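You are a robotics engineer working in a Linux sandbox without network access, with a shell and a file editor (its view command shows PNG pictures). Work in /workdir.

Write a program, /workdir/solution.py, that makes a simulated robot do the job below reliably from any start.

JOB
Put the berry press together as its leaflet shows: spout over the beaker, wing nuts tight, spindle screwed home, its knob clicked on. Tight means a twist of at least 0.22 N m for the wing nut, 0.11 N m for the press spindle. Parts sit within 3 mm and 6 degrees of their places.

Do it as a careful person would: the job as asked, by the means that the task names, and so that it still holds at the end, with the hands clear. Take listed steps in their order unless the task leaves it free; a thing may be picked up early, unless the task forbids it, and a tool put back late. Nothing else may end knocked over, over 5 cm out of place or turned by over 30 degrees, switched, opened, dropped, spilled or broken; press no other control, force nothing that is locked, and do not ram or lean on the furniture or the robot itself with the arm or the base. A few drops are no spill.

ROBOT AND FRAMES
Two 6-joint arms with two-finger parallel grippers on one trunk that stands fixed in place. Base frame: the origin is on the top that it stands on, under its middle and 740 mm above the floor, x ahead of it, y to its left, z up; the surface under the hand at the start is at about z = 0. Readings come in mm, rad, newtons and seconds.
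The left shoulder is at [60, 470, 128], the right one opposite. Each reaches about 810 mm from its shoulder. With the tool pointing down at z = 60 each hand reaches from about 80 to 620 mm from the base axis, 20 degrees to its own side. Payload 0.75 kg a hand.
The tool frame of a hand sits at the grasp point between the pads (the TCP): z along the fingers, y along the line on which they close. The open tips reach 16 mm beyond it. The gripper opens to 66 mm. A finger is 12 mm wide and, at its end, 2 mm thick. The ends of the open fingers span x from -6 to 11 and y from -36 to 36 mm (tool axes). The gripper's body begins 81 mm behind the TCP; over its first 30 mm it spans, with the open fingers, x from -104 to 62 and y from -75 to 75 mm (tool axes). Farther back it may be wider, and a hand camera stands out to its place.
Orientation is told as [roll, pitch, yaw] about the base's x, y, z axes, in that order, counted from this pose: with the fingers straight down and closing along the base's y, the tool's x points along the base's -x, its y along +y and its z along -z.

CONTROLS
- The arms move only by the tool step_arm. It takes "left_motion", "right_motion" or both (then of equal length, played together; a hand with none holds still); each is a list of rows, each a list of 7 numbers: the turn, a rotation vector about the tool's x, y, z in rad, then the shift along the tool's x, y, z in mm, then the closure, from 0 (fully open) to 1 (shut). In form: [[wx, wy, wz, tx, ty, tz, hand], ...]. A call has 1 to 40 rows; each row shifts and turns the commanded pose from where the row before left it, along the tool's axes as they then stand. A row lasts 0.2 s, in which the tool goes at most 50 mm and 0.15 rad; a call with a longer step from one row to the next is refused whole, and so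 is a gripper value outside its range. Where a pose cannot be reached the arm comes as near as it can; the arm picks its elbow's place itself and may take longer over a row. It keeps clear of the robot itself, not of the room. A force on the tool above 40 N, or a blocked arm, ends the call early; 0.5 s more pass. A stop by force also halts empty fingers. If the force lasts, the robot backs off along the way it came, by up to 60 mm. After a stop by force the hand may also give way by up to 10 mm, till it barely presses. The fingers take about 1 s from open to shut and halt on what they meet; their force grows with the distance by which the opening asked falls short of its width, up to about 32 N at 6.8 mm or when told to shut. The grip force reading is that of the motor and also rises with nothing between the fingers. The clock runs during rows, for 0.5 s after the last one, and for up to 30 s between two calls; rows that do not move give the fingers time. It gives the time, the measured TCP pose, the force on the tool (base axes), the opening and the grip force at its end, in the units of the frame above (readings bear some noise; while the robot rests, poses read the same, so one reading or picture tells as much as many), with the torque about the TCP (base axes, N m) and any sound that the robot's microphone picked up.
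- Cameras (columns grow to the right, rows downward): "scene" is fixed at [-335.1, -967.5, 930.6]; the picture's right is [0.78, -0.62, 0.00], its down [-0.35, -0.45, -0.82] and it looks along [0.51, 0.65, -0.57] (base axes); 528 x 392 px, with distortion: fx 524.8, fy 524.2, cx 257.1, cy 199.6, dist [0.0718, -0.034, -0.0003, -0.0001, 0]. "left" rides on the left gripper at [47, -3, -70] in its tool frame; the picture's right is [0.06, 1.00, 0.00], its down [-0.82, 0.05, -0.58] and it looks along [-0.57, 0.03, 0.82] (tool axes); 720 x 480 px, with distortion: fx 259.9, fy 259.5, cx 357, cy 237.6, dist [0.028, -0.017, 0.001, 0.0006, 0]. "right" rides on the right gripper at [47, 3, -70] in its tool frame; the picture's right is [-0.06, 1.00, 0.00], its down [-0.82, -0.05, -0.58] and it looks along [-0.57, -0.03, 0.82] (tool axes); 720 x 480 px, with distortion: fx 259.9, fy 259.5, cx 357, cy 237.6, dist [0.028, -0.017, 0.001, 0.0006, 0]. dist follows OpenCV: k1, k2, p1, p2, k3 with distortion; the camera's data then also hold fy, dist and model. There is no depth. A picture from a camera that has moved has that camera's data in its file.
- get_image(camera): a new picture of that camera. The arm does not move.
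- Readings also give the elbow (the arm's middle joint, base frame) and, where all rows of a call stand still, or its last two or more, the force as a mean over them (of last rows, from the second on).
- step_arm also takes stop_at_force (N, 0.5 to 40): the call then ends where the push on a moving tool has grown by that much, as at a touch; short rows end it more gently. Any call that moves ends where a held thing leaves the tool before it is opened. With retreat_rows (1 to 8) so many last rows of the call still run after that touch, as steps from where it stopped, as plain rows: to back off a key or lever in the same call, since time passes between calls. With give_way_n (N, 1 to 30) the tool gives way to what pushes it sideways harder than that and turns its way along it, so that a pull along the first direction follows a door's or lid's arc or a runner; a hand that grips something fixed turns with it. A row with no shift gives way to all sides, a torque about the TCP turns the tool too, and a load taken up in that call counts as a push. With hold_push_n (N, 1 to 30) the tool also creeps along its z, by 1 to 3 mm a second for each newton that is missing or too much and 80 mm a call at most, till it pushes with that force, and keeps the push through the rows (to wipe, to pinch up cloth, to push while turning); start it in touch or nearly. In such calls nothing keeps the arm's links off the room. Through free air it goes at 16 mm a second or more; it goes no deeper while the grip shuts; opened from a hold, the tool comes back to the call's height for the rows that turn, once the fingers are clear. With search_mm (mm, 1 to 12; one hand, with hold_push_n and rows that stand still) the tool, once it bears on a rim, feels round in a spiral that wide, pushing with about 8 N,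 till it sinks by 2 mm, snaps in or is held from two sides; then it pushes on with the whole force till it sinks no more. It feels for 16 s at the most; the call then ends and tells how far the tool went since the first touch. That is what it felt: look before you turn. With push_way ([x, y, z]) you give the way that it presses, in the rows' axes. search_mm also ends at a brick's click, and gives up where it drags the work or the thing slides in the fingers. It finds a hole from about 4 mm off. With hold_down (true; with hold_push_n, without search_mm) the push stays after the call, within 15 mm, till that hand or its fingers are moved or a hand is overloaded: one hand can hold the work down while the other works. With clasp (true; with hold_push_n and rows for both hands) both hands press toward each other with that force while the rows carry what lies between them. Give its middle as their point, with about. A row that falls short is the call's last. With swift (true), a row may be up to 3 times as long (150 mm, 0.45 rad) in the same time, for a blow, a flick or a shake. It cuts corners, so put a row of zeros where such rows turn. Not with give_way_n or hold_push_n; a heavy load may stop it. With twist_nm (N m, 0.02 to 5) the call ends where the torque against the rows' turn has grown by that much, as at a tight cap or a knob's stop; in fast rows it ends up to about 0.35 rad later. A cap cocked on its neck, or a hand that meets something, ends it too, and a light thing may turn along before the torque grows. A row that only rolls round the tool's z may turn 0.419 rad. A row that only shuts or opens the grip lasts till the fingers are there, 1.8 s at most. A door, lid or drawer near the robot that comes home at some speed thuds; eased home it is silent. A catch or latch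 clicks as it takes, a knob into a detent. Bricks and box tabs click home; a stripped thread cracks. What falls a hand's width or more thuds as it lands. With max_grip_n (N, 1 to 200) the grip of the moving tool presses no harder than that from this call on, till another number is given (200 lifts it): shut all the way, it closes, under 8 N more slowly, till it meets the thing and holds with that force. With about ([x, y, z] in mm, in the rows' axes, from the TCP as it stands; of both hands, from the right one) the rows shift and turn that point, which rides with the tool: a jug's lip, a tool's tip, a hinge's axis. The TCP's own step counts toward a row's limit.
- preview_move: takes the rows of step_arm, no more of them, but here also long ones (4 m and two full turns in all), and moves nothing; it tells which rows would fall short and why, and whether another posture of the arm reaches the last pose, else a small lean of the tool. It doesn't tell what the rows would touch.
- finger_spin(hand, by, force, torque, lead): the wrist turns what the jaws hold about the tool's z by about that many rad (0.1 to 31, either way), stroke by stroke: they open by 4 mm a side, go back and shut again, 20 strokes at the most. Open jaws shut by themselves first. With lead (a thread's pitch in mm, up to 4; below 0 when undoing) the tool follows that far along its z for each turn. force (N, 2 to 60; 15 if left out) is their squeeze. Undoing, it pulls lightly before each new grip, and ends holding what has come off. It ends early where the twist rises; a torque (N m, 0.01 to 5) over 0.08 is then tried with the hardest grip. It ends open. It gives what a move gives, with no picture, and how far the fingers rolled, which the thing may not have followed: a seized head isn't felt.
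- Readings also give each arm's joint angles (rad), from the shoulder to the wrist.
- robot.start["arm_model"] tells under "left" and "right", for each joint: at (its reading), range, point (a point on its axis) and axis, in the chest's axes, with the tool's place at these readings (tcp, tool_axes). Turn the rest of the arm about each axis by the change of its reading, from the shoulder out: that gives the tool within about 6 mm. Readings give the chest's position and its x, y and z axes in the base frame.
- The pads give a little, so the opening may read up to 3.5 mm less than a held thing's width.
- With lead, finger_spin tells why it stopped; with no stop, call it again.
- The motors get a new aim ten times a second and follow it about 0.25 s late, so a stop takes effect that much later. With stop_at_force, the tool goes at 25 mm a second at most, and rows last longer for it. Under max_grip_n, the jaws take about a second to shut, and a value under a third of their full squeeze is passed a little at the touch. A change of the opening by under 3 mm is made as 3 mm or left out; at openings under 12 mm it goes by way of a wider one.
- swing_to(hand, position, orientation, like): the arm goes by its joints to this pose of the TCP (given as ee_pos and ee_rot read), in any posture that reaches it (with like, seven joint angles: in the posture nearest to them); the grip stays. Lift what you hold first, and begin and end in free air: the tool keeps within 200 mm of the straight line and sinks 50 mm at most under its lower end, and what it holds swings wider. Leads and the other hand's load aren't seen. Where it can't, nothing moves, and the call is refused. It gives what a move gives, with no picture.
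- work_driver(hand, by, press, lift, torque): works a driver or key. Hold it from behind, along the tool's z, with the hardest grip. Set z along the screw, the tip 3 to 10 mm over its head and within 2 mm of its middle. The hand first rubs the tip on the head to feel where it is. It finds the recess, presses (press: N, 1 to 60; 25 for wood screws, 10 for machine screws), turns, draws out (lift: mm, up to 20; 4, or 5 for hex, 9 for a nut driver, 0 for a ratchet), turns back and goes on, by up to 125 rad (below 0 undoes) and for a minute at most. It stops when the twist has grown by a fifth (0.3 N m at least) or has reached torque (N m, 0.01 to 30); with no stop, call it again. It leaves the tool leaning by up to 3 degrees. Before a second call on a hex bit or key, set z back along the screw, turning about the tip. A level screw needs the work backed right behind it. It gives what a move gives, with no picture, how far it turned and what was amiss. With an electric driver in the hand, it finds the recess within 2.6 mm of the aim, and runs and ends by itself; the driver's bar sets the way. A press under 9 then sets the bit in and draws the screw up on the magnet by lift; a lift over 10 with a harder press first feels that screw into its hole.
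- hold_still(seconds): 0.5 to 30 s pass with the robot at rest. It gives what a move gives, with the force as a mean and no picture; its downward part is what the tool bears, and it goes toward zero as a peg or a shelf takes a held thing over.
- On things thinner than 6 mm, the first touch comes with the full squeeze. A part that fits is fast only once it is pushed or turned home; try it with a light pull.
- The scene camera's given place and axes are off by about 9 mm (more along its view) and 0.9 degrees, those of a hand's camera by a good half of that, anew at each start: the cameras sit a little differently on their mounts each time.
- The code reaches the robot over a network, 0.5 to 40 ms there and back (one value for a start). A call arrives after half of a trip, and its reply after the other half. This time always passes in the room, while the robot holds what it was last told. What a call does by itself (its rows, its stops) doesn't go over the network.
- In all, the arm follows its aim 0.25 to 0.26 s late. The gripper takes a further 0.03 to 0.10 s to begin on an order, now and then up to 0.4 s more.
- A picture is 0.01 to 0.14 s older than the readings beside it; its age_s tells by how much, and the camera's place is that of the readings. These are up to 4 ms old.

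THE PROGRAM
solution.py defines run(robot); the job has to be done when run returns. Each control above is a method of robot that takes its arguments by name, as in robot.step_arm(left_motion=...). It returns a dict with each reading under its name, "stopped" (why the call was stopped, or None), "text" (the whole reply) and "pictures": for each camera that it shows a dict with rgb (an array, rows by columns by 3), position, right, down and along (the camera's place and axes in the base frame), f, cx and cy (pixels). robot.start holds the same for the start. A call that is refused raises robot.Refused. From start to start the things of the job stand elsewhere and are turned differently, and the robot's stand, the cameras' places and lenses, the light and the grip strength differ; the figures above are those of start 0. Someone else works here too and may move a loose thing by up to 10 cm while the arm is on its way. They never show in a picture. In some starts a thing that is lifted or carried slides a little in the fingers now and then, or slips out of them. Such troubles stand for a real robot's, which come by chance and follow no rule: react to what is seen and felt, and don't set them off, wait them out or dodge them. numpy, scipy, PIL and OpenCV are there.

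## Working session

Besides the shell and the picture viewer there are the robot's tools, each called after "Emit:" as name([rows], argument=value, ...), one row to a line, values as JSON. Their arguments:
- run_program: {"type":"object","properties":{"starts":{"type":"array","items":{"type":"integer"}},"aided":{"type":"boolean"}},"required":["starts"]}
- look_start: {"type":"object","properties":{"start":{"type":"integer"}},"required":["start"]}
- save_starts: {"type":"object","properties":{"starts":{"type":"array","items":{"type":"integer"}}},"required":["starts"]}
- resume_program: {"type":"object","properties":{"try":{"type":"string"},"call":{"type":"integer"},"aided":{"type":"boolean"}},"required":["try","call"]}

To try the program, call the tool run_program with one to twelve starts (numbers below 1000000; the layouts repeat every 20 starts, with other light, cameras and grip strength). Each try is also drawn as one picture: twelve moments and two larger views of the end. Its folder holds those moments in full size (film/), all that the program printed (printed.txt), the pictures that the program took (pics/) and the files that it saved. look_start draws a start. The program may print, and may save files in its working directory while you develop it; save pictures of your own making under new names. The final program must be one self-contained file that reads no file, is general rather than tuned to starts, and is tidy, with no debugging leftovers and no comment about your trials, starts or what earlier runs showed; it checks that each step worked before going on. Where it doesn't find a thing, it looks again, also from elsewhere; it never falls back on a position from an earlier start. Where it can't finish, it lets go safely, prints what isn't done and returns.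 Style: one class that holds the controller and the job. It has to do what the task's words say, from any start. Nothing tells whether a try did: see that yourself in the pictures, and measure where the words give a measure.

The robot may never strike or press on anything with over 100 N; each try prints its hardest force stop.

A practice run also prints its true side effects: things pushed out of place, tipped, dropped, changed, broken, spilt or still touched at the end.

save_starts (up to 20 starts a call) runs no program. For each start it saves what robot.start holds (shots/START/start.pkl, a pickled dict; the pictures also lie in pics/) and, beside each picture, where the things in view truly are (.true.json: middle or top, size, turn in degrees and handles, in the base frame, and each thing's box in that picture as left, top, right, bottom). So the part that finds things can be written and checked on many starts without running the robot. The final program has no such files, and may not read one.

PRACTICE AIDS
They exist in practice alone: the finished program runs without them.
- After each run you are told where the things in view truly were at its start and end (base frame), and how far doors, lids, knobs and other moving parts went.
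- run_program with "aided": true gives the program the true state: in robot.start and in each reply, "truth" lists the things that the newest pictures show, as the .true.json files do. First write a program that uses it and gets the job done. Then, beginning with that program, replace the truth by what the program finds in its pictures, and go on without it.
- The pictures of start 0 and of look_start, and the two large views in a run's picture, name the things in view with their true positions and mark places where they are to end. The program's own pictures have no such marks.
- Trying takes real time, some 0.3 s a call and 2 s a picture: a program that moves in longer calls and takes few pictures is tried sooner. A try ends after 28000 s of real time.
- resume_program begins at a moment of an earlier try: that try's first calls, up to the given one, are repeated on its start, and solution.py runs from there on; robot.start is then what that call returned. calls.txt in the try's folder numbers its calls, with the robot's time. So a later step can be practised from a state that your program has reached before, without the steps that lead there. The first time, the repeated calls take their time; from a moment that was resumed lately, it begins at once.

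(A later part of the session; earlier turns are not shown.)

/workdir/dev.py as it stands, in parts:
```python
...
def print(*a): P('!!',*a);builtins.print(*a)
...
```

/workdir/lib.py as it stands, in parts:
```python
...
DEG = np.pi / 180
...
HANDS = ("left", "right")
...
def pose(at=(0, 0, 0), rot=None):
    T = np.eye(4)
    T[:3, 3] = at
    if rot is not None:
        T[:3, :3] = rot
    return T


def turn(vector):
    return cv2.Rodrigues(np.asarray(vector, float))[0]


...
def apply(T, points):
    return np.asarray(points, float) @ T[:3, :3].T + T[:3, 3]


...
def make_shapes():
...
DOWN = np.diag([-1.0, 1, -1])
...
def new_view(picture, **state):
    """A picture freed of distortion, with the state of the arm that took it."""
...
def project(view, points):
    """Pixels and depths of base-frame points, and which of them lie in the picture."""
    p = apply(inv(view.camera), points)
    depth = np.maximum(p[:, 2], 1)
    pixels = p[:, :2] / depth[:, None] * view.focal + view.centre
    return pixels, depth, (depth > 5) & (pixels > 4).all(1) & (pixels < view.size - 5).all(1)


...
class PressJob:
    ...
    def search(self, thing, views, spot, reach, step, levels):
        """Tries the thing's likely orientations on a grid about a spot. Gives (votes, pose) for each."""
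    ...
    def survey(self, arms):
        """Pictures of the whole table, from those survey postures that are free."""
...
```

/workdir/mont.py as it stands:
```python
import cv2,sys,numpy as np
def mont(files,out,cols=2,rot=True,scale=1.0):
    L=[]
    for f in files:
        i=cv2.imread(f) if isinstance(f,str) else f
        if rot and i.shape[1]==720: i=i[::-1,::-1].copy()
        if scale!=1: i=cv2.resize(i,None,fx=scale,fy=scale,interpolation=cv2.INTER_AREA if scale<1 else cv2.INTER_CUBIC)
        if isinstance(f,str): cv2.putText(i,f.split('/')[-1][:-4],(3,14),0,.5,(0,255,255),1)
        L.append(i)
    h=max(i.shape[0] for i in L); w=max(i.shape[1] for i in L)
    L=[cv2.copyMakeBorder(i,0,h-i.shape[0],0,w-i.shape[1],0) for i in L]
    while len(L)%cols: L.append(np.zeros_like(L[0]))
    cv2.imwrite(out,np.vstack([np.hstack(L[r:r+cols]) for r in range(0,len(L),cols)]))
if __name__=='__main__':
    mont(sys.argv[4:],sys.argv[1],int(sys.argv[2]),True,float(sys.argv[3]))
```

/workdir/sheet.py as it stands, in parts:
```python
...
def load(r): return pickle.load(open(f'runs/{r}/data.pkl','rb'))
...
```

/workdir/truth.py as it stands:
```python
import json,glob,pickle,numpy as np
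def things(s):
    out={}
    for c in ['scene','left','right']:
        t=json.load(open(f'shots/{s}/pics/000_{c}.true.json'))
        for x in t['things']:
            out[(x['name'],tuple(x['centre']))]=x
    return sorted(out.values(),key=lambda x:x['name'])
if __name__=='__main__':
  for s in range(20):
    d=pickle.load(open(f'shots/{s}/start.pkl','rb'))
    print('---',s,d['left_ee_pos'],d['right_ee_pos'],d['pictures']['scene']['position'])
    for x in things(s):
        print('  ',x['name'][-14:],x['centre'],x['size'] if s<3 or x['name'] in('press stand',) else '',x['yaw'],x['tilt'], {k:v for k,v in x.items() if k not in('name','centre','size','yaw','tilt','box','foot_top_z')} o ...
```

```bash
cd /workdir && cat > t28.py <<'E'
import pickle,re,sys
from lib import *
P=pickle.load(open('runs/021_start3/probe.pkl','rb'))
S=make_shapes()
f=S['finger'].skin+33*Y;hand=np.vstack([f,f*[1,-1,1]]);palm=S['palm'].skin
D=[]
for yaw,x,y,t in P:
    if y<200: continue
    if 'every row' in t: zb=None
    elif 'body' not in t: continue
    else: zb=210-10*int(re.search(r'[Rr]ows? (\d+)',t).group(1))
    R=turn(yaw*DEG*Z)@DOWN
    m=re.search(r'short by ([\d.]+)',t)
    D.append((yaw,x,y,zb,R,float(m.group(1)) if m else 0))
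def bd(p,x1,h,zt):
    d=np.c_[p[:,0]-x1,abs(p[:,1]-470)-h,p[:,2]-zt];return (np.linalg.norm(np.maximum(d,0),axis=1)+np.minimum(d.max(1),0)).min()
def ev(par,pts):
    out=[]
    for yaw,x,y,zb,R,sh in D:
        z=10 if zb is None else zb+sh
        out.append(bd(apply(pose([x,y,z],R),pts),*par))
    return np.array(out)
blk=np.array([d[3] is not None for d in D])
for name,pts in(('fingers',hand),('all',np.vstack([hand,palm]))):
  best=[]
  for x1 in range(130,200,10):
    for h in range(70,135,10):
      for zt in range(50,110,10):
        e=ev((x1,h,zt),pts);m=np.median(e[blk]);best.append((np.mean(abs(e[blk]-m))+np.mean(np.maximum(m-e[~blk],0))*3,x1,h,zt,m))
  best.sort();print(name,np.round(best[:4],1))
b=best[0];e=ev(b[1:4],pts)
for d,v in zip(D,e):
    if (d[3] is not None and abs(v-b[4])>6) or (d[3] is None and v<b[4]-3): print(d[:4],d[5],round(v,1))
E
OMP_NUM_THREADS=1 python3 t28.py
```

```text
fingers [[  9.  180.   90.  100.  -10. ]
 [  9.1 180.   80.  100.   -9. ]
 [  9.2 170.   80.   90.    0. ]
 [  9.5 180.   70.  100.   -9. ]]
all [[  9.9 190.   80.  100.  -11.6]
 [ 10.  180.   90.  100.  -10. ]
 [ 10.1 180.   70.  100.   -9. ]
 [ 10.1 170.   80.   90.    0. ]]
(-150, 150, 340, 70) 8.0 1.0
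(-150, 185, 340, None) 0 -19.0
(-120, 150, 340, 70) 4.0 13.8
(-120, 150, 470, 120) 7.0 11.4
(-120, 185, 340, 30) 7.0 -2.6
(-120, 220, 390, None) 0 -28.0
(-90, 150, 470, 130) 4.0 18.4
(-60, 150, 470, 130) 4.0 18.4
(-60, 185, 390, 40) 11.0 -0.6
(-30, 150, 470, 110) 9.0 3.4
(0, 150, 340, 70) 9.0 0.9
(0, 185, 340, None) 0 -17.0
(30, 150, 340, 70) 8.0 1.1
(30, 185, 340, None) 0 -16.0
(60, 150, 340, 60) 11.0 10.0
(60, 150, 470, 120) 12.0 16.4
(60, 185, 340, 20) 13.0 -1.3
(60, 220, 340, None) 0 -15.4
(60, 220, 390, None) 0 -28.3
(90, 150, 470, 130) 4.0 18.4
(120, 150, 340, 10) 11.0 -4.9
(120, 150, 470, 120) 11.0 15.4
(120, 185, 390, 50) 6.0 -0.7
(120, 220, 390, None) 0 -15.9
```

View /workdir/start0/pics/000_scene.png

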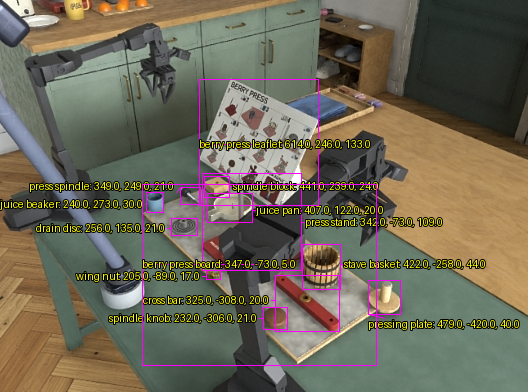

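```bash
cd /workdir && grep -n "#" runs/020_start3/log.txt | head -8 | cut -c1-330; grep -m2 "body" runs/020_start3/replies.txt | cut -c1-900; sed -n 1,60p runs/020_start3/log.txt | cut -c1-200; cat dev0.py
```

```text
19:  # 54 ['stops so far: 1', "stopped (left hand): the arm was blocked (hand on the robot's body); the commanded pose is now the measured one"]
21:  # 55 ['stops so far: 1']
22:  # 56 ['stops so far: 1']
23:  # 57 ['stops so far: 1']
25:  # 58 ['stops so far: 1']
26:  # 59 ['stops so far: 1']
27:  # 61 ['stops so far: 1']
28:  # 63 ['stops so far: 1']
54 swing_to {'hand': 'left'} 128.8 [200.7, 405.1, 72.7] [0.072, 0.084, 1.648] F [3.0, -0.3, 0.2] T [-0.02, 0.13, 0.0] w 65.9 0.1 ['stops so far: 1', "stopped (left hand): the arm was blocked (hand on the robot's body); the commanded pose is now the measured one"]
202 swing_to {'hand': 'left'} 429.5 [200.8, 409.7, 81.2] [-0.33, 0.14, 0.475] F [1.4, 0.4, 1.0] T [0.04, 0.14, -0.06] w 65.9 0.0 ['stops so far: 2', "stopped (left hand): the arm was blocked (hand on the robot's body); the commanded pose is now the measured one"]
find board 0.58 12s (array([282.9,  24.9,   2.7]), 0)
find leaflet 0.60 11s (array([565.2, 341.2, 131.7]), 0)
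find stand 0.55 11s (array([278.4,  24.6, 108.9]), 0)
find bar 0.73 6s (array([ 259.6, -209.4,   20.1]), 1)
find basket 0.63 3s (array([ 356.7, -160.1,   44. ]), 1)
find beaker 0.64 2s (array([212.2, 383.6,  29.1]), 23)
find block 0.68 3s (array([380.2, 335.5,  25.4]), 2)
find disc 0.67 2s (array([151.6, 195.3,  21.6]), 0)
find pan 0.62 9s (array([344.2, 219. ,  20.7]), 0)
find plate 0.59 2s (array([ 442.1, -309.5,   37.6]), 13)
find knob 0.52 2s (array([ 161.2, -266.6,   21.3]), 3)
find nut 0.60 9s (array([142.5, -69.5,  18.4]), 93)
find other nut 0.64 6s (array([ 186.7, -210.4,   18.2]), 93)
find spindle 0.44 12s (array([305.6, 330.9,  22. ]), 78)
== state 0 beaker call 46 real 183
plan left cost 0.19 w 50 pick lean 9 place lean 15
49 t124 l take beaker sc 0.59/188 w65.9 at [212.  384.7  28.9] tilt 21.6 err [ 4.  -1.3  1.9] tilt 22
51 t126 l take beaker sc 0.56/210 w65.9 at [211.7 384.4  28.6] tilt 21.6 err [ 3.7 -1.6  1.6] tilt 22
  # 54 ['stops so far: 1', "stopped (left hand): the arm was blocked (hand on the robot's body); the commanded pose is now the measured one"]
!! The beaker needs another try: the left arm was stopped: it fell short of its aim
  # 55 ['stops so far: 1']
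  # 56 ['stops so far: 1']
  # 57 ['stops so far: 1']
find beaker 0.00 0s None
  # 58 ['stops so far: 1']
  # 59 ['stops so far: 1']
  # 61 ['stops so far: 1']
  # 63 ['stops so far: 1']
  # 65 ['stops so far: 1']
  # 67 ['stops so far: 1']
  # 69 ['stops so far: 1']
  # 71 ['stops so far: 1']
  # 73 ['stops so far: 1']
  # 75 ['stops so far: 1']
  # 77 ['stops so far: 1']
  # 78 ['stops so far: 1']
  # 79 ['stops so far: 1']
  # 81 ['stops so far: 1']
  # 83 ['stops so far: 1']
  # 85 ['stops so far: 1']
  # 87 ['stops so far: 1']
  # 89 ['stops so far: 1']
  # 91 ['stops so far: 1']
  # 93 ['stops so far: 1']
  # 95 ['stops so far: 1']
  # 97 ['stops so far: 1']
find beaker 0.63 1s (array([212.3, 385.1,  28. ]), 23)
plan left cost 0.18 w 50 pick lean 21 place lean 5
  # 98 ['stops so far: 1']
  # 99 ['stops so far: 1']
100 t228 l take beaker sc 0.59/184 w65.9 at [212.4 385.2  28.5] tilt 21.9 err [ 4.4 -0.8  1.5] tilt 22
  # 101 ['stops so far: 1']
102 t229 l take beaker sc 0.60/205 w65.9 at [212.1 385.1  28.8] tilt 22.1 err [ 4.1 -0.9  1.8] tilt 22
  # 103 ['stops so far: 1']
!! The beaker needs another try: the left arm was stopped: it fell short of its aim
  # 104 ['stops so far: 1']
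  # 105 ['stops so far: 1']
  # 106 ['stops so far: 1']
find beaker 0.00 0s None
  # 107 ['stops so far: 1']
# offline helpers: a job with true poses from the saved starts
from lib import *
import pickle,time
from truth import things as true_things
np.set_printoptions(precision=2,suppress=True,linewidth=170)
NAMES={'berry press board':'board','berry press leaflet':'leaflet','press stand':'stand','juice beaker':'beaker','juice pan':'pan','drain disc':'disc','stave basket':'basket','pressing plate':'plate','cross bar':'bar','wing nut':'nut','press spindle':'spindle','spindle knob':'knob','spindle block':'block'}
def true_pose(t,S):
    k=NAMES[t['name']];yaw,tilt=t['yaw']*DEG,t['tilt']*DEG
    R=turn(yaw*Z)
    if k in('nut','spindle'): R=R@turn(tilt*X)
    mid={'stand':[0,-30,99.5],'pan':[0,-15,10.5],'knob':[0,0,11.5]}.get(k,S[k].middle)
    return pose(np.array(t['centre'])-R@mid,R)
def offline(s,job=None):
    start=pickle.load(open(f'/workdir/shots/{s}/start.pkl','rb'))
    job=job or PressJob(Record(start=start));job.things={}
    for t in true_things(s):
        k=NAMES[t['name']]
        if k in job.shapes:
            n=k if k not in job.things else k+'2'
            job.things[n]=Record(name=n,kind=k,shape=job.shapes[k],pose=true_pose(t,job.shapes))
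    return job
import glob
def surveyed(s,pick=None):
    start,data,truth=pickle.load(open(sorted(glob.glob(f'/workdir/runs/*_start{s}/survey.pkl'))[-1],'rb'))
    job=PressJob(Record(start=start));n=len(data)//2
    for i,d in enumerate(data):
        if pick is not None and i%n not in pick: continue
        rgb=cv2.imdecode(d['rgb'],1);K=d['K'];v=new_view(dict(rgb=rgb,f=K[0,0],fy=K[1,1],cx=K[0,2],cy=K[1,2],dist=d['dist']),arm=job.arms[d['arm']=='right'],read=d['read'],noise=np.zeros(6),opening=d['opening'])
        job.locate_view(v);job.views.append(v)
    return job,truth
def calibrated(s):
    job,truth=surveyed(s,[0,1,4,5,6,7,8,9,10]);A,N,M=pickle.load(open(f'/workdir/cal/{s}.pkl','rb'))
    for a,x in zip(job.arms,A): a.offsets,a.mount,a.mount_error=x
    for v,n in zip(job.views,N): v.noise=n;job.locate_view(v)
    job.matches=[Record(first=job.views[i],second=job.views[j],a=a,b=b) for i,j,a,b in M]
    T=[]
    for t in truth+true_things(s):
        if t['name'] in NAMES and not any(u['name']==t['name'] and np.linalg.norm(np.subtract(u['centre'],t['centre']))<10 for u in T): T.append(t)
    return job,T
```

```bash
cd /workdir && grep -v "^find" runs/020_start6/log.txt | cut -c1-200 | head -70; cat t23.py
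```

```text
== state 0 beaker call 46 real 185
plan left cost 0.02 w 50 pick lean 0 place lean 0
49 t124 l take beaker sc 0.72/197 w65.9 at [238.1 397.5  29.6] tilt 0.3 err [ 3.1 -0.5 -0.4] tilt 0
51 t126 l take beaker sc 0.66/237 w65.9 at [238.3 397.5  29.8] tilt 0.3 err [ 3.3 -0.5 -0.2] tilt 0
55 t132 l take beaker sc 0.61/229 w47.0 at [238.9 398.1  69.4] tilt 0.5 err [ 2.9 -0.9  0.4] tilt 0 slid 1.3mm 0.3deg
57 t142 l offset<put beaker sc 0.72/229 w47.0 off [-1.   0.2 21.2] tilt 0.4 yaw 107 | st 0.64/548 err [-0.1  0.3  0.5] tilt 0 slid 1.5mm 2.4deg
59 t144 l offset<put beaker sc 0.71/231 w47.0 off [-1.2 -0.  10.8] tilt 0.1 yaw 105 | st 0.65/600 err [ 0.5 -0.1  0.1] tilt 0 slid 1.4mm 2.3deg
61 t145 l offset<put beaker sc 0.71/229 w47.0 off [-1.1 -1.   9.2] tilt 0.4 yaw 105 | st 0.65/602 err [-0.1 -0.1  0.5] tilt 1 slid 1.4mm 2.2deg
63 t147 l offset<put beaker sc 0.71/231 w47.0 off [ 0.4 -0.1 11.6] tilt 0.2 yaw 105 | st 0.64/596 err [ 0.3 -0.2  0.9] tilt 1 slid 1.4mm 2.1deg
65 t149 l offset<enters beaker sc 0.71/231 w47.0 off [0.8 0.3 2.6] tilt 0.4 yaw 105 | st 0.62/611 err [0.5 0.1 0.9] tilt 1 slid 1.4mm 2.1deg
67 t150 l offset<put beaker sc 0.71/224 w47.0 off [0.8 0.6 1.5] tilt 3.8 yaw 105 | st 0.62/614 err [0.1 0.3 0.7] tilt 4 slid 2.3mm 4.6deg
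70 t154 l confirm_seat beaker sc 0.76/196 w60.2 off [ 0.8 -0.1 -0.3] tilt 0.4 yaw 105 | st 0.61/619 err [ 0.5 -0.1 -0. ] tilt 0
71 t154 l confirm_seat beaker sc 0.76/195 w60.2 off [ 0.7  0.1 -0.2] tilt 0.0 yaw 105 | st 0.61/619 err [0.4 0.  0. ] tilt 0
== state 1 pan call 71 real 253
plan left cost 0.16 w 7.8 pick lean 10 place lean 10
74 t165 l take pan sc 0.64/516 w24.0 at [387.6 254.9  19.7] tilt 0.2 err [ 3.6 -1.1 -0.3] tilt 0
76 t167 l take pan sc 0.56/514 w24.0 at [387.5 254.9  19.6] tilt 0.2 err [ 3.5 -1.1 -0.4] tilt 0
82 t175 l take pan sc 0.52/437 w7.0 at [385.5 257.   57. ] tilt 0.6 err [ 3.5 -1.  -0. ] tilt 0 slid 3.3mm 0.4deg
84 t182 l offset<put pan sc 0.51/437 w7.0 off [-0.5 -0.1 25.6] tilt 0.3 yaw 0 | st 0.63/96 err [ 1.4 -0.2  0.8] tilt 0 slid 3.3mm 0.3deg
86 t184 l offset<put pan sc 0.51/435 w7.0 off [-1.4  0.4 15.3] tilt 0.2 yaw -0 | st 0.62/107 err [1.3 0.4 1.5] tilt 0 slid 3.3mm 0.4deg
88 t186 l offset<put pan sc 0.52/437 w7.0 off [-0.7  0.3 14.5] tilt 0.1 yaw -0 | st 0.65/105 err [1.  0.3 1.7] tilt 0 slid 3.3mm 0.4deg
90 t187 l offset<enters pan sc 0.52/437 w7.0 off [-0.7 -0.6  4.4] tilt 0.4 yaw 0 | st 0.62/132 err [0.2 0.3 0.6] tilt 0 slid 3.3mm 0.3deg
92 t189 l offset<put pan sc 0.52/435 w7.0 off [-0.8 -0.6  0.4] tilt 0.2 yaw 0 | st 0.58/162 err [1.  0.4 0.6] tilt 0 slid 3.3mm 0.6deg
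95 t193 l confirm_seat pan sc 0.63/494 w18.1 off [-0.9 -0.6  0.4] tilt 0.1 yaw 0 | st 0.57/251 err [0.9 0.4 0.6] tilt 0
96 t193 l confirm_seat pan sc 0.62/495 w18.1 off [-0.9 -0.5  0.3] tilt 0.0 yaw 0 | st 0.56/251 err [0.9 0.4 0.5] tilt 0
== state 2 disc call 96 real 304
plan left cost 0.01 w 22 pick lean 1 place lean 0
99 t205 l take disc sc 0.56/556 w38.1 at [247.9 220.6  19.5] tilt 6.3 err [ 2.9 -1.4 -1.5] tilt 0
101 t207 l take disc sc 0.54/591 w38.1 at [247.9 220.5  18.9] tilt 6.6 err [ 2.9 -1.5 -2.1] tilt 0
106 t214 l take disc sc 0.57/534 w20.8 at [248.7 220.6  58.5] tilt 5.8 err [ 3.7 -1.4 -1.5] tilt 0 slid 0.9mm 1.6deg
108 t224 l offset<put disc sc 0.58/539 w20.8 off [-0.5 -1.6 30.4] tilt 0.1 yaw 60 | st 0.54/288 err [ 1.2  0.9 -0.5] tilt 6 slid 0.9mm 1.5deg
110 t226 l offset<put disc sc 0.56/543 w20.8 off [-1.3 -0.5 19.9] tilt 0.1 yaw 60 | st 0.54/257 err [ 0.5  1.  -1. ] tilt 6 slid 0.9mm 1.4deg
112 t227 l offset<put disc sc 0.56/543 w20.8 off [-1.3 -0.4 18.4] tilt 0.4 yaw 60 | st 0.53/255 err [ 0.6  0.1 -1.3] tilt 5 slid 0.9mm 1.4deg
114 t229 l offset<put disc sc 0.57/541 w20.8 off [ 0.2  0.  21.9] tilt 0.2 yaw 60 | st 0.54/245 err [ 1.   0.6 -0.8] tilt 6 slid 0.9mm 1.3deg
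116 t231 l offset<enters disc sc 0.58/543 w20.8 off [-0.5 -0.2 10.5] tilt 0.2 yaw 60 | st 0.54/221 err [ 1.4  0.3 -1.3] tilt 6 slid 0.8mm 1.6deg
118 t233 l offset<put disc sc 0.59/547 w20.8 off [-0.2  0.   0.6] tilt 1.2 yaw 61 | st 0.56/186 err [ 0.6  0.2 -1.3] tilt 4 slid 0.9mm 1.0deg
121 t236 l confirm_seat disc sc 0.74/582 w31.9 off [ 0.   0.2 -0.3] tilt 0.4 yaw 61 | st 0.53/283 err [0.6 0.4 0.8] tilt 0
122 t236 l confirm_seat disc sc 0.75/579 w31.9 off [ 0.   0.3 -0.3] tilt 0.0 yaw 61 | st 0.54/283 err [0.6 0.4 0.9] tilt 0
== state 3 basket call 122 real 360
plan right cost 0.27 w 5.4 pick lean 20 place lean 20
126 t251 r take basket sc 0.52/508 w21.6 at [ 441.9 -121.7   43.5] tilt 0.1 err [ 1.9 -2.7 -0.5] tilt 0
128 t253 r take basket sc 0.47/556 w21.6 at [ 441.5 -121.5   43.3] tilt 0.1 err [ 1.5 -2.5 -0.7] tilt 0
132 t259 r take basket sc 0.20/490 w5.9 at [ 440.4 -123.2   80.6] tilt 3.3 err [ 4.4 -0.2 -1.4] tilt 1 slid 0.1mm 3.3deg
135 t270 r offset<put basket sc 0.25/498 w5.9 off [ 1.2  1.7 35.1] tilt 0.7 yaw 123 | st 0.63/171 err [-2.6  1.6 -0.2] tilt 3 slid 0.8mm 4.2deg
137 t272 r offset<put basket sc 0.25/503 w5.9 off [ 1.2 -0.1  9.2] tilt 0.4 yaw 120 | st 0.62/217 err [-2.2  2.2 -0.1] tilt 3 slid 1.1mm 4.0deg
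139 t274 r offset<put basket sc 0.28/492 w5.9 off [ 0.9 -0.9 13.6] tilt 1.3 yaw 119 | st 0.64/207 err [-2.6  1.9  0.2] tilt 3 slid 1.3mm 3.6deg
141 t276 r offset<put basket sc 0.28/491 w5.9 off [-0.9 -1.  11.9] tilt 1.1 yaw 120 | st 0.62/202 err [-2.2  1.7  0.6] tilt 3 slid 1.4mm 3.3deg
143 t277 r offset<put basket sc 0.27/490 w5.9 off [-0.9 -0.6 11.6] tilt 0.4 yaw 119 | st 0.63/214 err [-2.1  1.7  1.3] tilt 4 slid 1.4mm 3.2deg
145 t278 r offset<put basket sc 0.27/493 w5.9 off [ 0.6  0.4 11.4] tilt 0.3 yaw 119 | st 0.63/236 err [-1.8  2.2  1.1] tilt 4 slid 1.4mm 3.2deg
147 t281 r offset<enters basket sc 0.26/493 w5.9 off [-0.  -0.   3.3] tilt 0.3 yaw 116 | st 0.62/258 err [-2.3  1.9  1. ] tilt 4 slid 1.5mm 5.1deg
149 t283 r offset<put basket sc 0.27/491 w5.9 off [-3.  -1.9  4. ] tilt 1.2 yaw 120 | st 0.62/218 err [-2.7  1.3  1.7] tilt 4 slid 1.7mm 4.2deg
151 t285 r offset<put basket sc 0.28/488 w6.2 off [-4.4 -2.7  4.3] tilt 1.6 yaw 119 | st 0.62/224 err [-2.8  1.2  2. ] tilt 4 slid 2.6mm 5.2deg
153 t287 r offset<put basket sc 0.30/489 w6.2 off [ 1.1  0.5 12.6] tilt 0.1 yaw 123 | st 0.63/230 err [-3.3  0.6  2.3] tilt 3 slid 2.7mm 2.7deg
155 t288 r offset<put basket sc 0.31/489 w6.2 off [0.4 0.1 9.9] tilt 0.5 yaw 121 | st 0.61/237 err [-3.2  1.   1.6] tilt 3 slid 2.7mm 2.1deg
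157 t290 r offset<enters basket sc 0.28/488 w6.2 off [-1.   1.  10.4] tilt 0.6 yaw 123 | st 0.64/231 err [-3.   0.9  2.1] tilt 3 slid 2.7mm 2.9deg
160 t298 r offset<enters basket sc 0.30/486 w6.2 off [-2.2 -0.1  7.7] tilt 0.9 yaw 119 | st 0.61/244 err [-3.1  0.8  2.4] tilt 4 slid 2.6mm 2.1deg
163 t306 r offset<enters basket sc 0.30/483 w6.2 off [-2.7  0.7  3.4] tilt 0.6 yaw 119 | st 0.61/242 err [-3.7  1.5  2.1] tilt 3 slid 2.5mm 1.9deg
165 t307 r offset<put basket sc 0.30/484 w6.2 off [-3.4 -0.2  3.7] tilt 0.8 yaw 120 | st 0.62/233 err [-4.2  0.6  1.4] tilt 3 slid 2.4mm 2.3deg
167 t309 r offset<put basket sc 0.29/486 w6.2 off [-3.6 -0.2  3.6] tilt 0.7 yaw 119 | st 0.62/229 err [-4.4  0.8  2.3] tilt 3 slid 2.6mm 3.0deg
169 t311 r offset<put basket sc 0.30/488 w6.2 off [ 0.9 -0.6 14.9] tilt 0.4 yaw 122 | st 0.61/227 err [-3.5  0.6  1.6] tilt 3 slid 2.6mm 2.8deg
171 t313 r offset<put basket sc 0.30/487 w6.2 off [-1.  -0.8 15. ] tilt 0.4 yaw 120 | st 0.63/229 err [-3.4  1.   1.7] tilt 3 slid 2.4mm 3.0deg
173 t314 r offset<put basket sc 0.29/487 w6.2 off [-0.3  0.1  9.8] tilt 0.3 yaw 120 | st 0.62/239 err [-3.4  1.1  2.4] tilt 3 slid 2.6mm 2.9deg
175 t316 r offset<enters basket sc 0.27/490 w6.2 off [-0.7  0.2  9.8] tilt 0.3 yaw 125 | st 0.61/232 err [-2.9  0.1  2.5] tilt 3 slid 2.8mm 5.3deg
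178 t325 r offset<enters basket sc 0.27/486 w6.2 off [-1.5  0.6  3.9] tilt 0.6 yaw 121 | st 0.61/240 err [-3.5  1.4  1.6] tilt 3 slid 2.8mm 6.0deg
180 t326 r offset<put basket sc 0.27/489 w6.2 off [-1.3  0.4  4. ] tilt 0.7 yaw 122 | st 0.61/242 err [-4.2  1.2  1.7] tilt 3 slid 2.9mm 7.1deg
182 t328 r offset<put basket sc 0.27/489 w6.2 off [-1.   0.3  4. ] tilt 0.9 yaw 122 | st 0.60/238 err [-4.1  0.8  1.7] tilt 4 slid 3.0mm 7.9deg
184 t330 r offset<put basket sc 0.29/490 w6.2 off [-0.  -2.2 15.3] tilt 0.3 yaw 121 | st 0.58/212 err [-3.3  1.   2. ] tilt 3 slid 3.0mm 8.5deg
!! The basket needs another try: the basket does not go onto its seat
189 t342 r offset<put basket sc 0.31/487 w6.2 off [ 1.2 -1.7 36. ] tilt 0.3 yaw 118 | st 0.61/178 err [-3.2  1.3  1.7] tilt 3 slid 3.0mm 7.0deg
191 t344 r offset<put basket sc 0.29/485 w6.2 off [ 0.9 -0.3 10.3] tilt 0.3 yaw 119 | st 0.60/228 err [-3.5  0.8  2. ] tilt 3 slid 3.0mm 6.8deg
import os;os.environ['OMP_NUM_THREADS']='1'
from dev0 import *
import sys
cv2.setNumThreads(1)
ORDER='board leaflet stand bar basket beaker block disc pan plate knob nut nut2 spindle'.split()
def one(s):
    job,truth=calibrated(s);out=[];t0=time.time()
    for n in ORDER: job.things[n]=Record(name=n,kind=n.rstrip('2'),shape=job.shapes[n.rstrip('2')],pose=None,base=None)
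    for n in ORDER:
        th=job.things[n];t=time.time();r=job.find(th,job.views,*([[0]] if n in('board','leaflet') else []))
        if n=='board': job.balance_colours(job.views)
        if th.pose is None: out.append(f'\n   BAD {n} none\n');continue
        c=apply(th.pose,th.shape.middle);T=[u for u in truth if NAMES[u['name']]==th.kind]
        if not T: out.append(f'{n}:? {th.score:.2f}');continue
        u=min(T,key=lambda u:np.linalg.norm(c-u['centre']));e=c-u['centre'];bad=np.linalg.norm(e)>(16 if n not in('leaflet','board') else 25) or abs(angle(th.pose[:3,2],Z)/DEG-u['tilt'])>8
        wrong=[d for d in job.debug if np.linalg.norm(d[4]-c)>30]
        line=f"{n[:3]} {100*r:.0f}"+(f"/{100*max([d[3] for d in wrong]):.0f}" if wrong else '')+""
        if bad or V: line=f"\n   {'BAD ' if bad else ''}{line} e{e} tilt {angle(th.pose[:3,2],Z)/DEG:.0f}/{u['tilt']} {time.time()-t:.1f}s "+' '.join(f'({a:.2f},{b:.2f},c{cf:.2f},{np.linalg.norm(p-u["centre"]):.0f},s{np.linalg.norm((q-u["centre"])[:2]):.0f})' for a,b,cf,_,p,q in job.debug[:10])+'\n' * (not V)
        out.append(line)
    pickle.dump({n:t.pose for n,t in job.things.items()},open(f'cal/found{s}.pkl','wb'))
    return f'{s} ({time.time()-t0:.0f}s): '+' '.join(out)
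if __name__=='__main__':
    from multiprocessing import Pool
    V=sys.argv[1]=='v'
    with Pool(2) as p:
        for r in p.imap(one,[int(a) for a in sys.argv[2:]]): print(r,flush=True)
```

```bash
cd /workdir && python3 mont.py v/m.jpg 2 1 runs/020_start6/o0128.jpg runs/020_start6/o0132.jpg runs/020_start6/o0101.jpg runs/020_start6/o0139.jpg; ls runs/020_start3/o0051.jpg
```

```text
runs/020_start3/o0051.jpg
```

View /workdir/v/m.jpg

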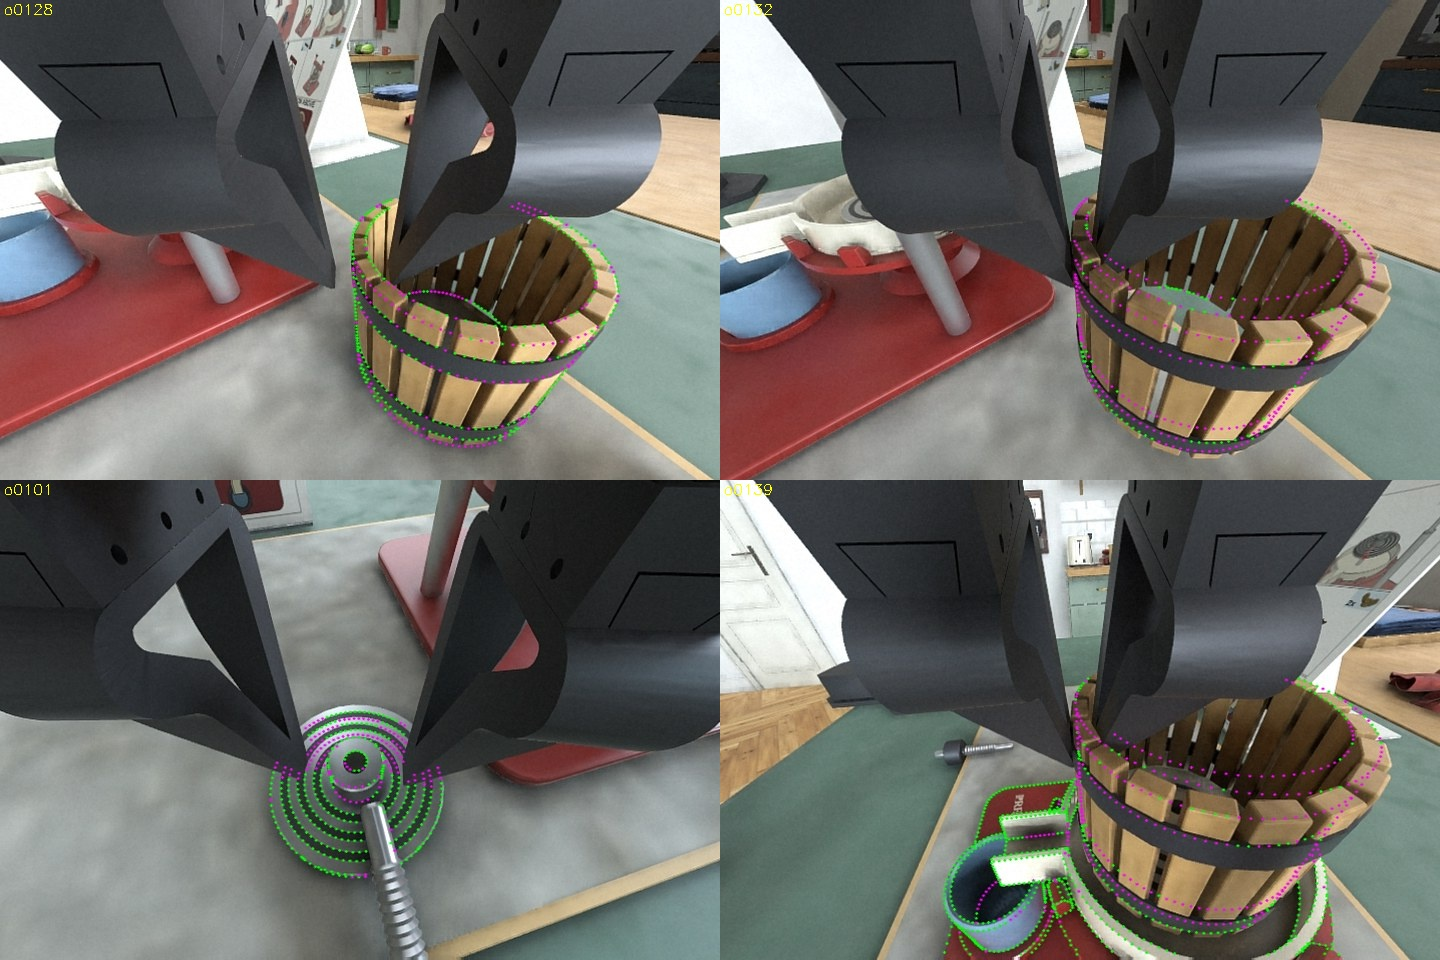

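```bash
cd /workdir && df -h . | tail -1; du -sh runs; ls runs/020_start6 | grep -v "^o0" ; ls runs/020_start6/pics | head -8; ls runs/020_start6/pics | wc -l; cat runs/020_start6/pics/$(ls runs/020_start6/pics | grep json | tail -1) | head -c 900; echo; head -5 runs/020_start6/calls.txt | cut -c1-200
```

```text
/dev/vda        252G  2.8G   79G   4% /
1.4G	runs
calls.txt
film
film.png
log.txt
pics
printed.txt
replies.txt
solution.py
state_0.pkl
state_1.pkl
state_2.pkl
state_3.pkl
000_left.json
000_left.png
000_right.json
000_right.png
000_scene.json
000_scene.png
012_left.json
012_left.png
404
{"position": [291.4, -4.8, 194.0], "right": [-0.9739, 0.2266, 0.0151], "down": [0.1315, 0.5084, 0.851], "along": [0.1851, 0.8307, -0.525], "f": 259.9, "cx": 357.0, "cy": 237.6, "fy": 259.5, "dist": [0.028, -0.017, 0.001, 0.0006, 0], "model": "radial", "age_s": 0.045}
1 6.6 s swing_to
2 8.7 s step_arm
3 11.9 s step_arm
4 12.6 s swing_to
5 14.8 s step_arm
```

```bash
cd /workdir && cat > t29.py <<'E'
from dev0 import *
def load(s):
    start,data,truth=pickle.load(open(sorted(glob.glob(f'/workdir/runs/*_start{s}/survey.pkl'))[-1],'rb'))
    A,N,M=pickle.load(open(f'/workdir/cal/{s}.pkl','rb'));out=[]
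    for k,name in enumerate(HANDS):
        D=[d for d in data if d['arm']==name];d=D[0];K=d['K']
        rgb=np.median([cv2.imdecode(d['rgb'],1) for d in D],0).astype(np.uint8)
        v=new_view(dict(rgb=rgb,f=K[0,0],fy=K[1,1],cx=K[0,2],cy=K[1,2],dist=d['dist']),opening=d['opening']);v.camera=A[k][1];out.append(v)
    return out
if __name__=='__main__':
    tiles=[]
    for s in range(8):
        for v in load(s):
            row=[]
            for side in(-1,1):
                P=np.array([[6,33*side,16],[-6,33*side,16],[6,35*side,16],[-6,35*side,16]],float);px=project(v,P)[0];c=px.mean(0).round().astype(int)
                im=cv2.resize(v.rgb[c[1]-35:c[1]+25,c[0]-22:c[0]+23,::-1],None,fx=4,fy=4,interpolation=cv2.INTER_CUBIC);im=(255*(im/255)**.6).astype(np.uint8)
                for p in px: cv2.circle(im,tuple(((p-c+[22.5,35.5])*4).astype(int)),2,(0,0,255),-1)
                row.append(im)
            tiles.append(np.hstack(row));print(s,v.camera[:3,3])
    cv2.imwrite('v/m.jpg',np.vstack([np.hstack(tiles[i:i+4]) for i in range(0,16,4)]))
    v=load(0)[0];cv2.imwrite('v/m2.jpg',cv2.resize((255*(v.rgb[:340,:,::-1]/255)**.5).astype(np.uint8),None,fx=2,fy=2,interpolation=cv2.INTER_CUBIC))
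E
python3 t29.py
```

```text
0 [ 47.84  -6.39 -78.41]
0 [ 49.49   1.82 -66.36]
1 [ 46.58  -3.81 -66.31]
1 [ 40.72   4.05 -66.39]
2 [ 49.77  -3.04 -71.57]
2 [ 51.86   1.86 -77.38]
3 [ 58.9   -2.55 -77.17]
3 [ 40.93   1.28 -65.12]
4 [ 44.17  -0.62 -72.51]
4 [ 46.97   4.23 -64.04]
5 [ 56.15  -4.62 -77.59]
5 [ 48.69  -3.87 -79.5 ]
6 [ 46.    -5.37 -76.93]
6 [ 51.48   3.32 -76.27]
7 [ 49.66  -4.26 -70.47]
7 [ 47.18   0.21 -74.92]
```

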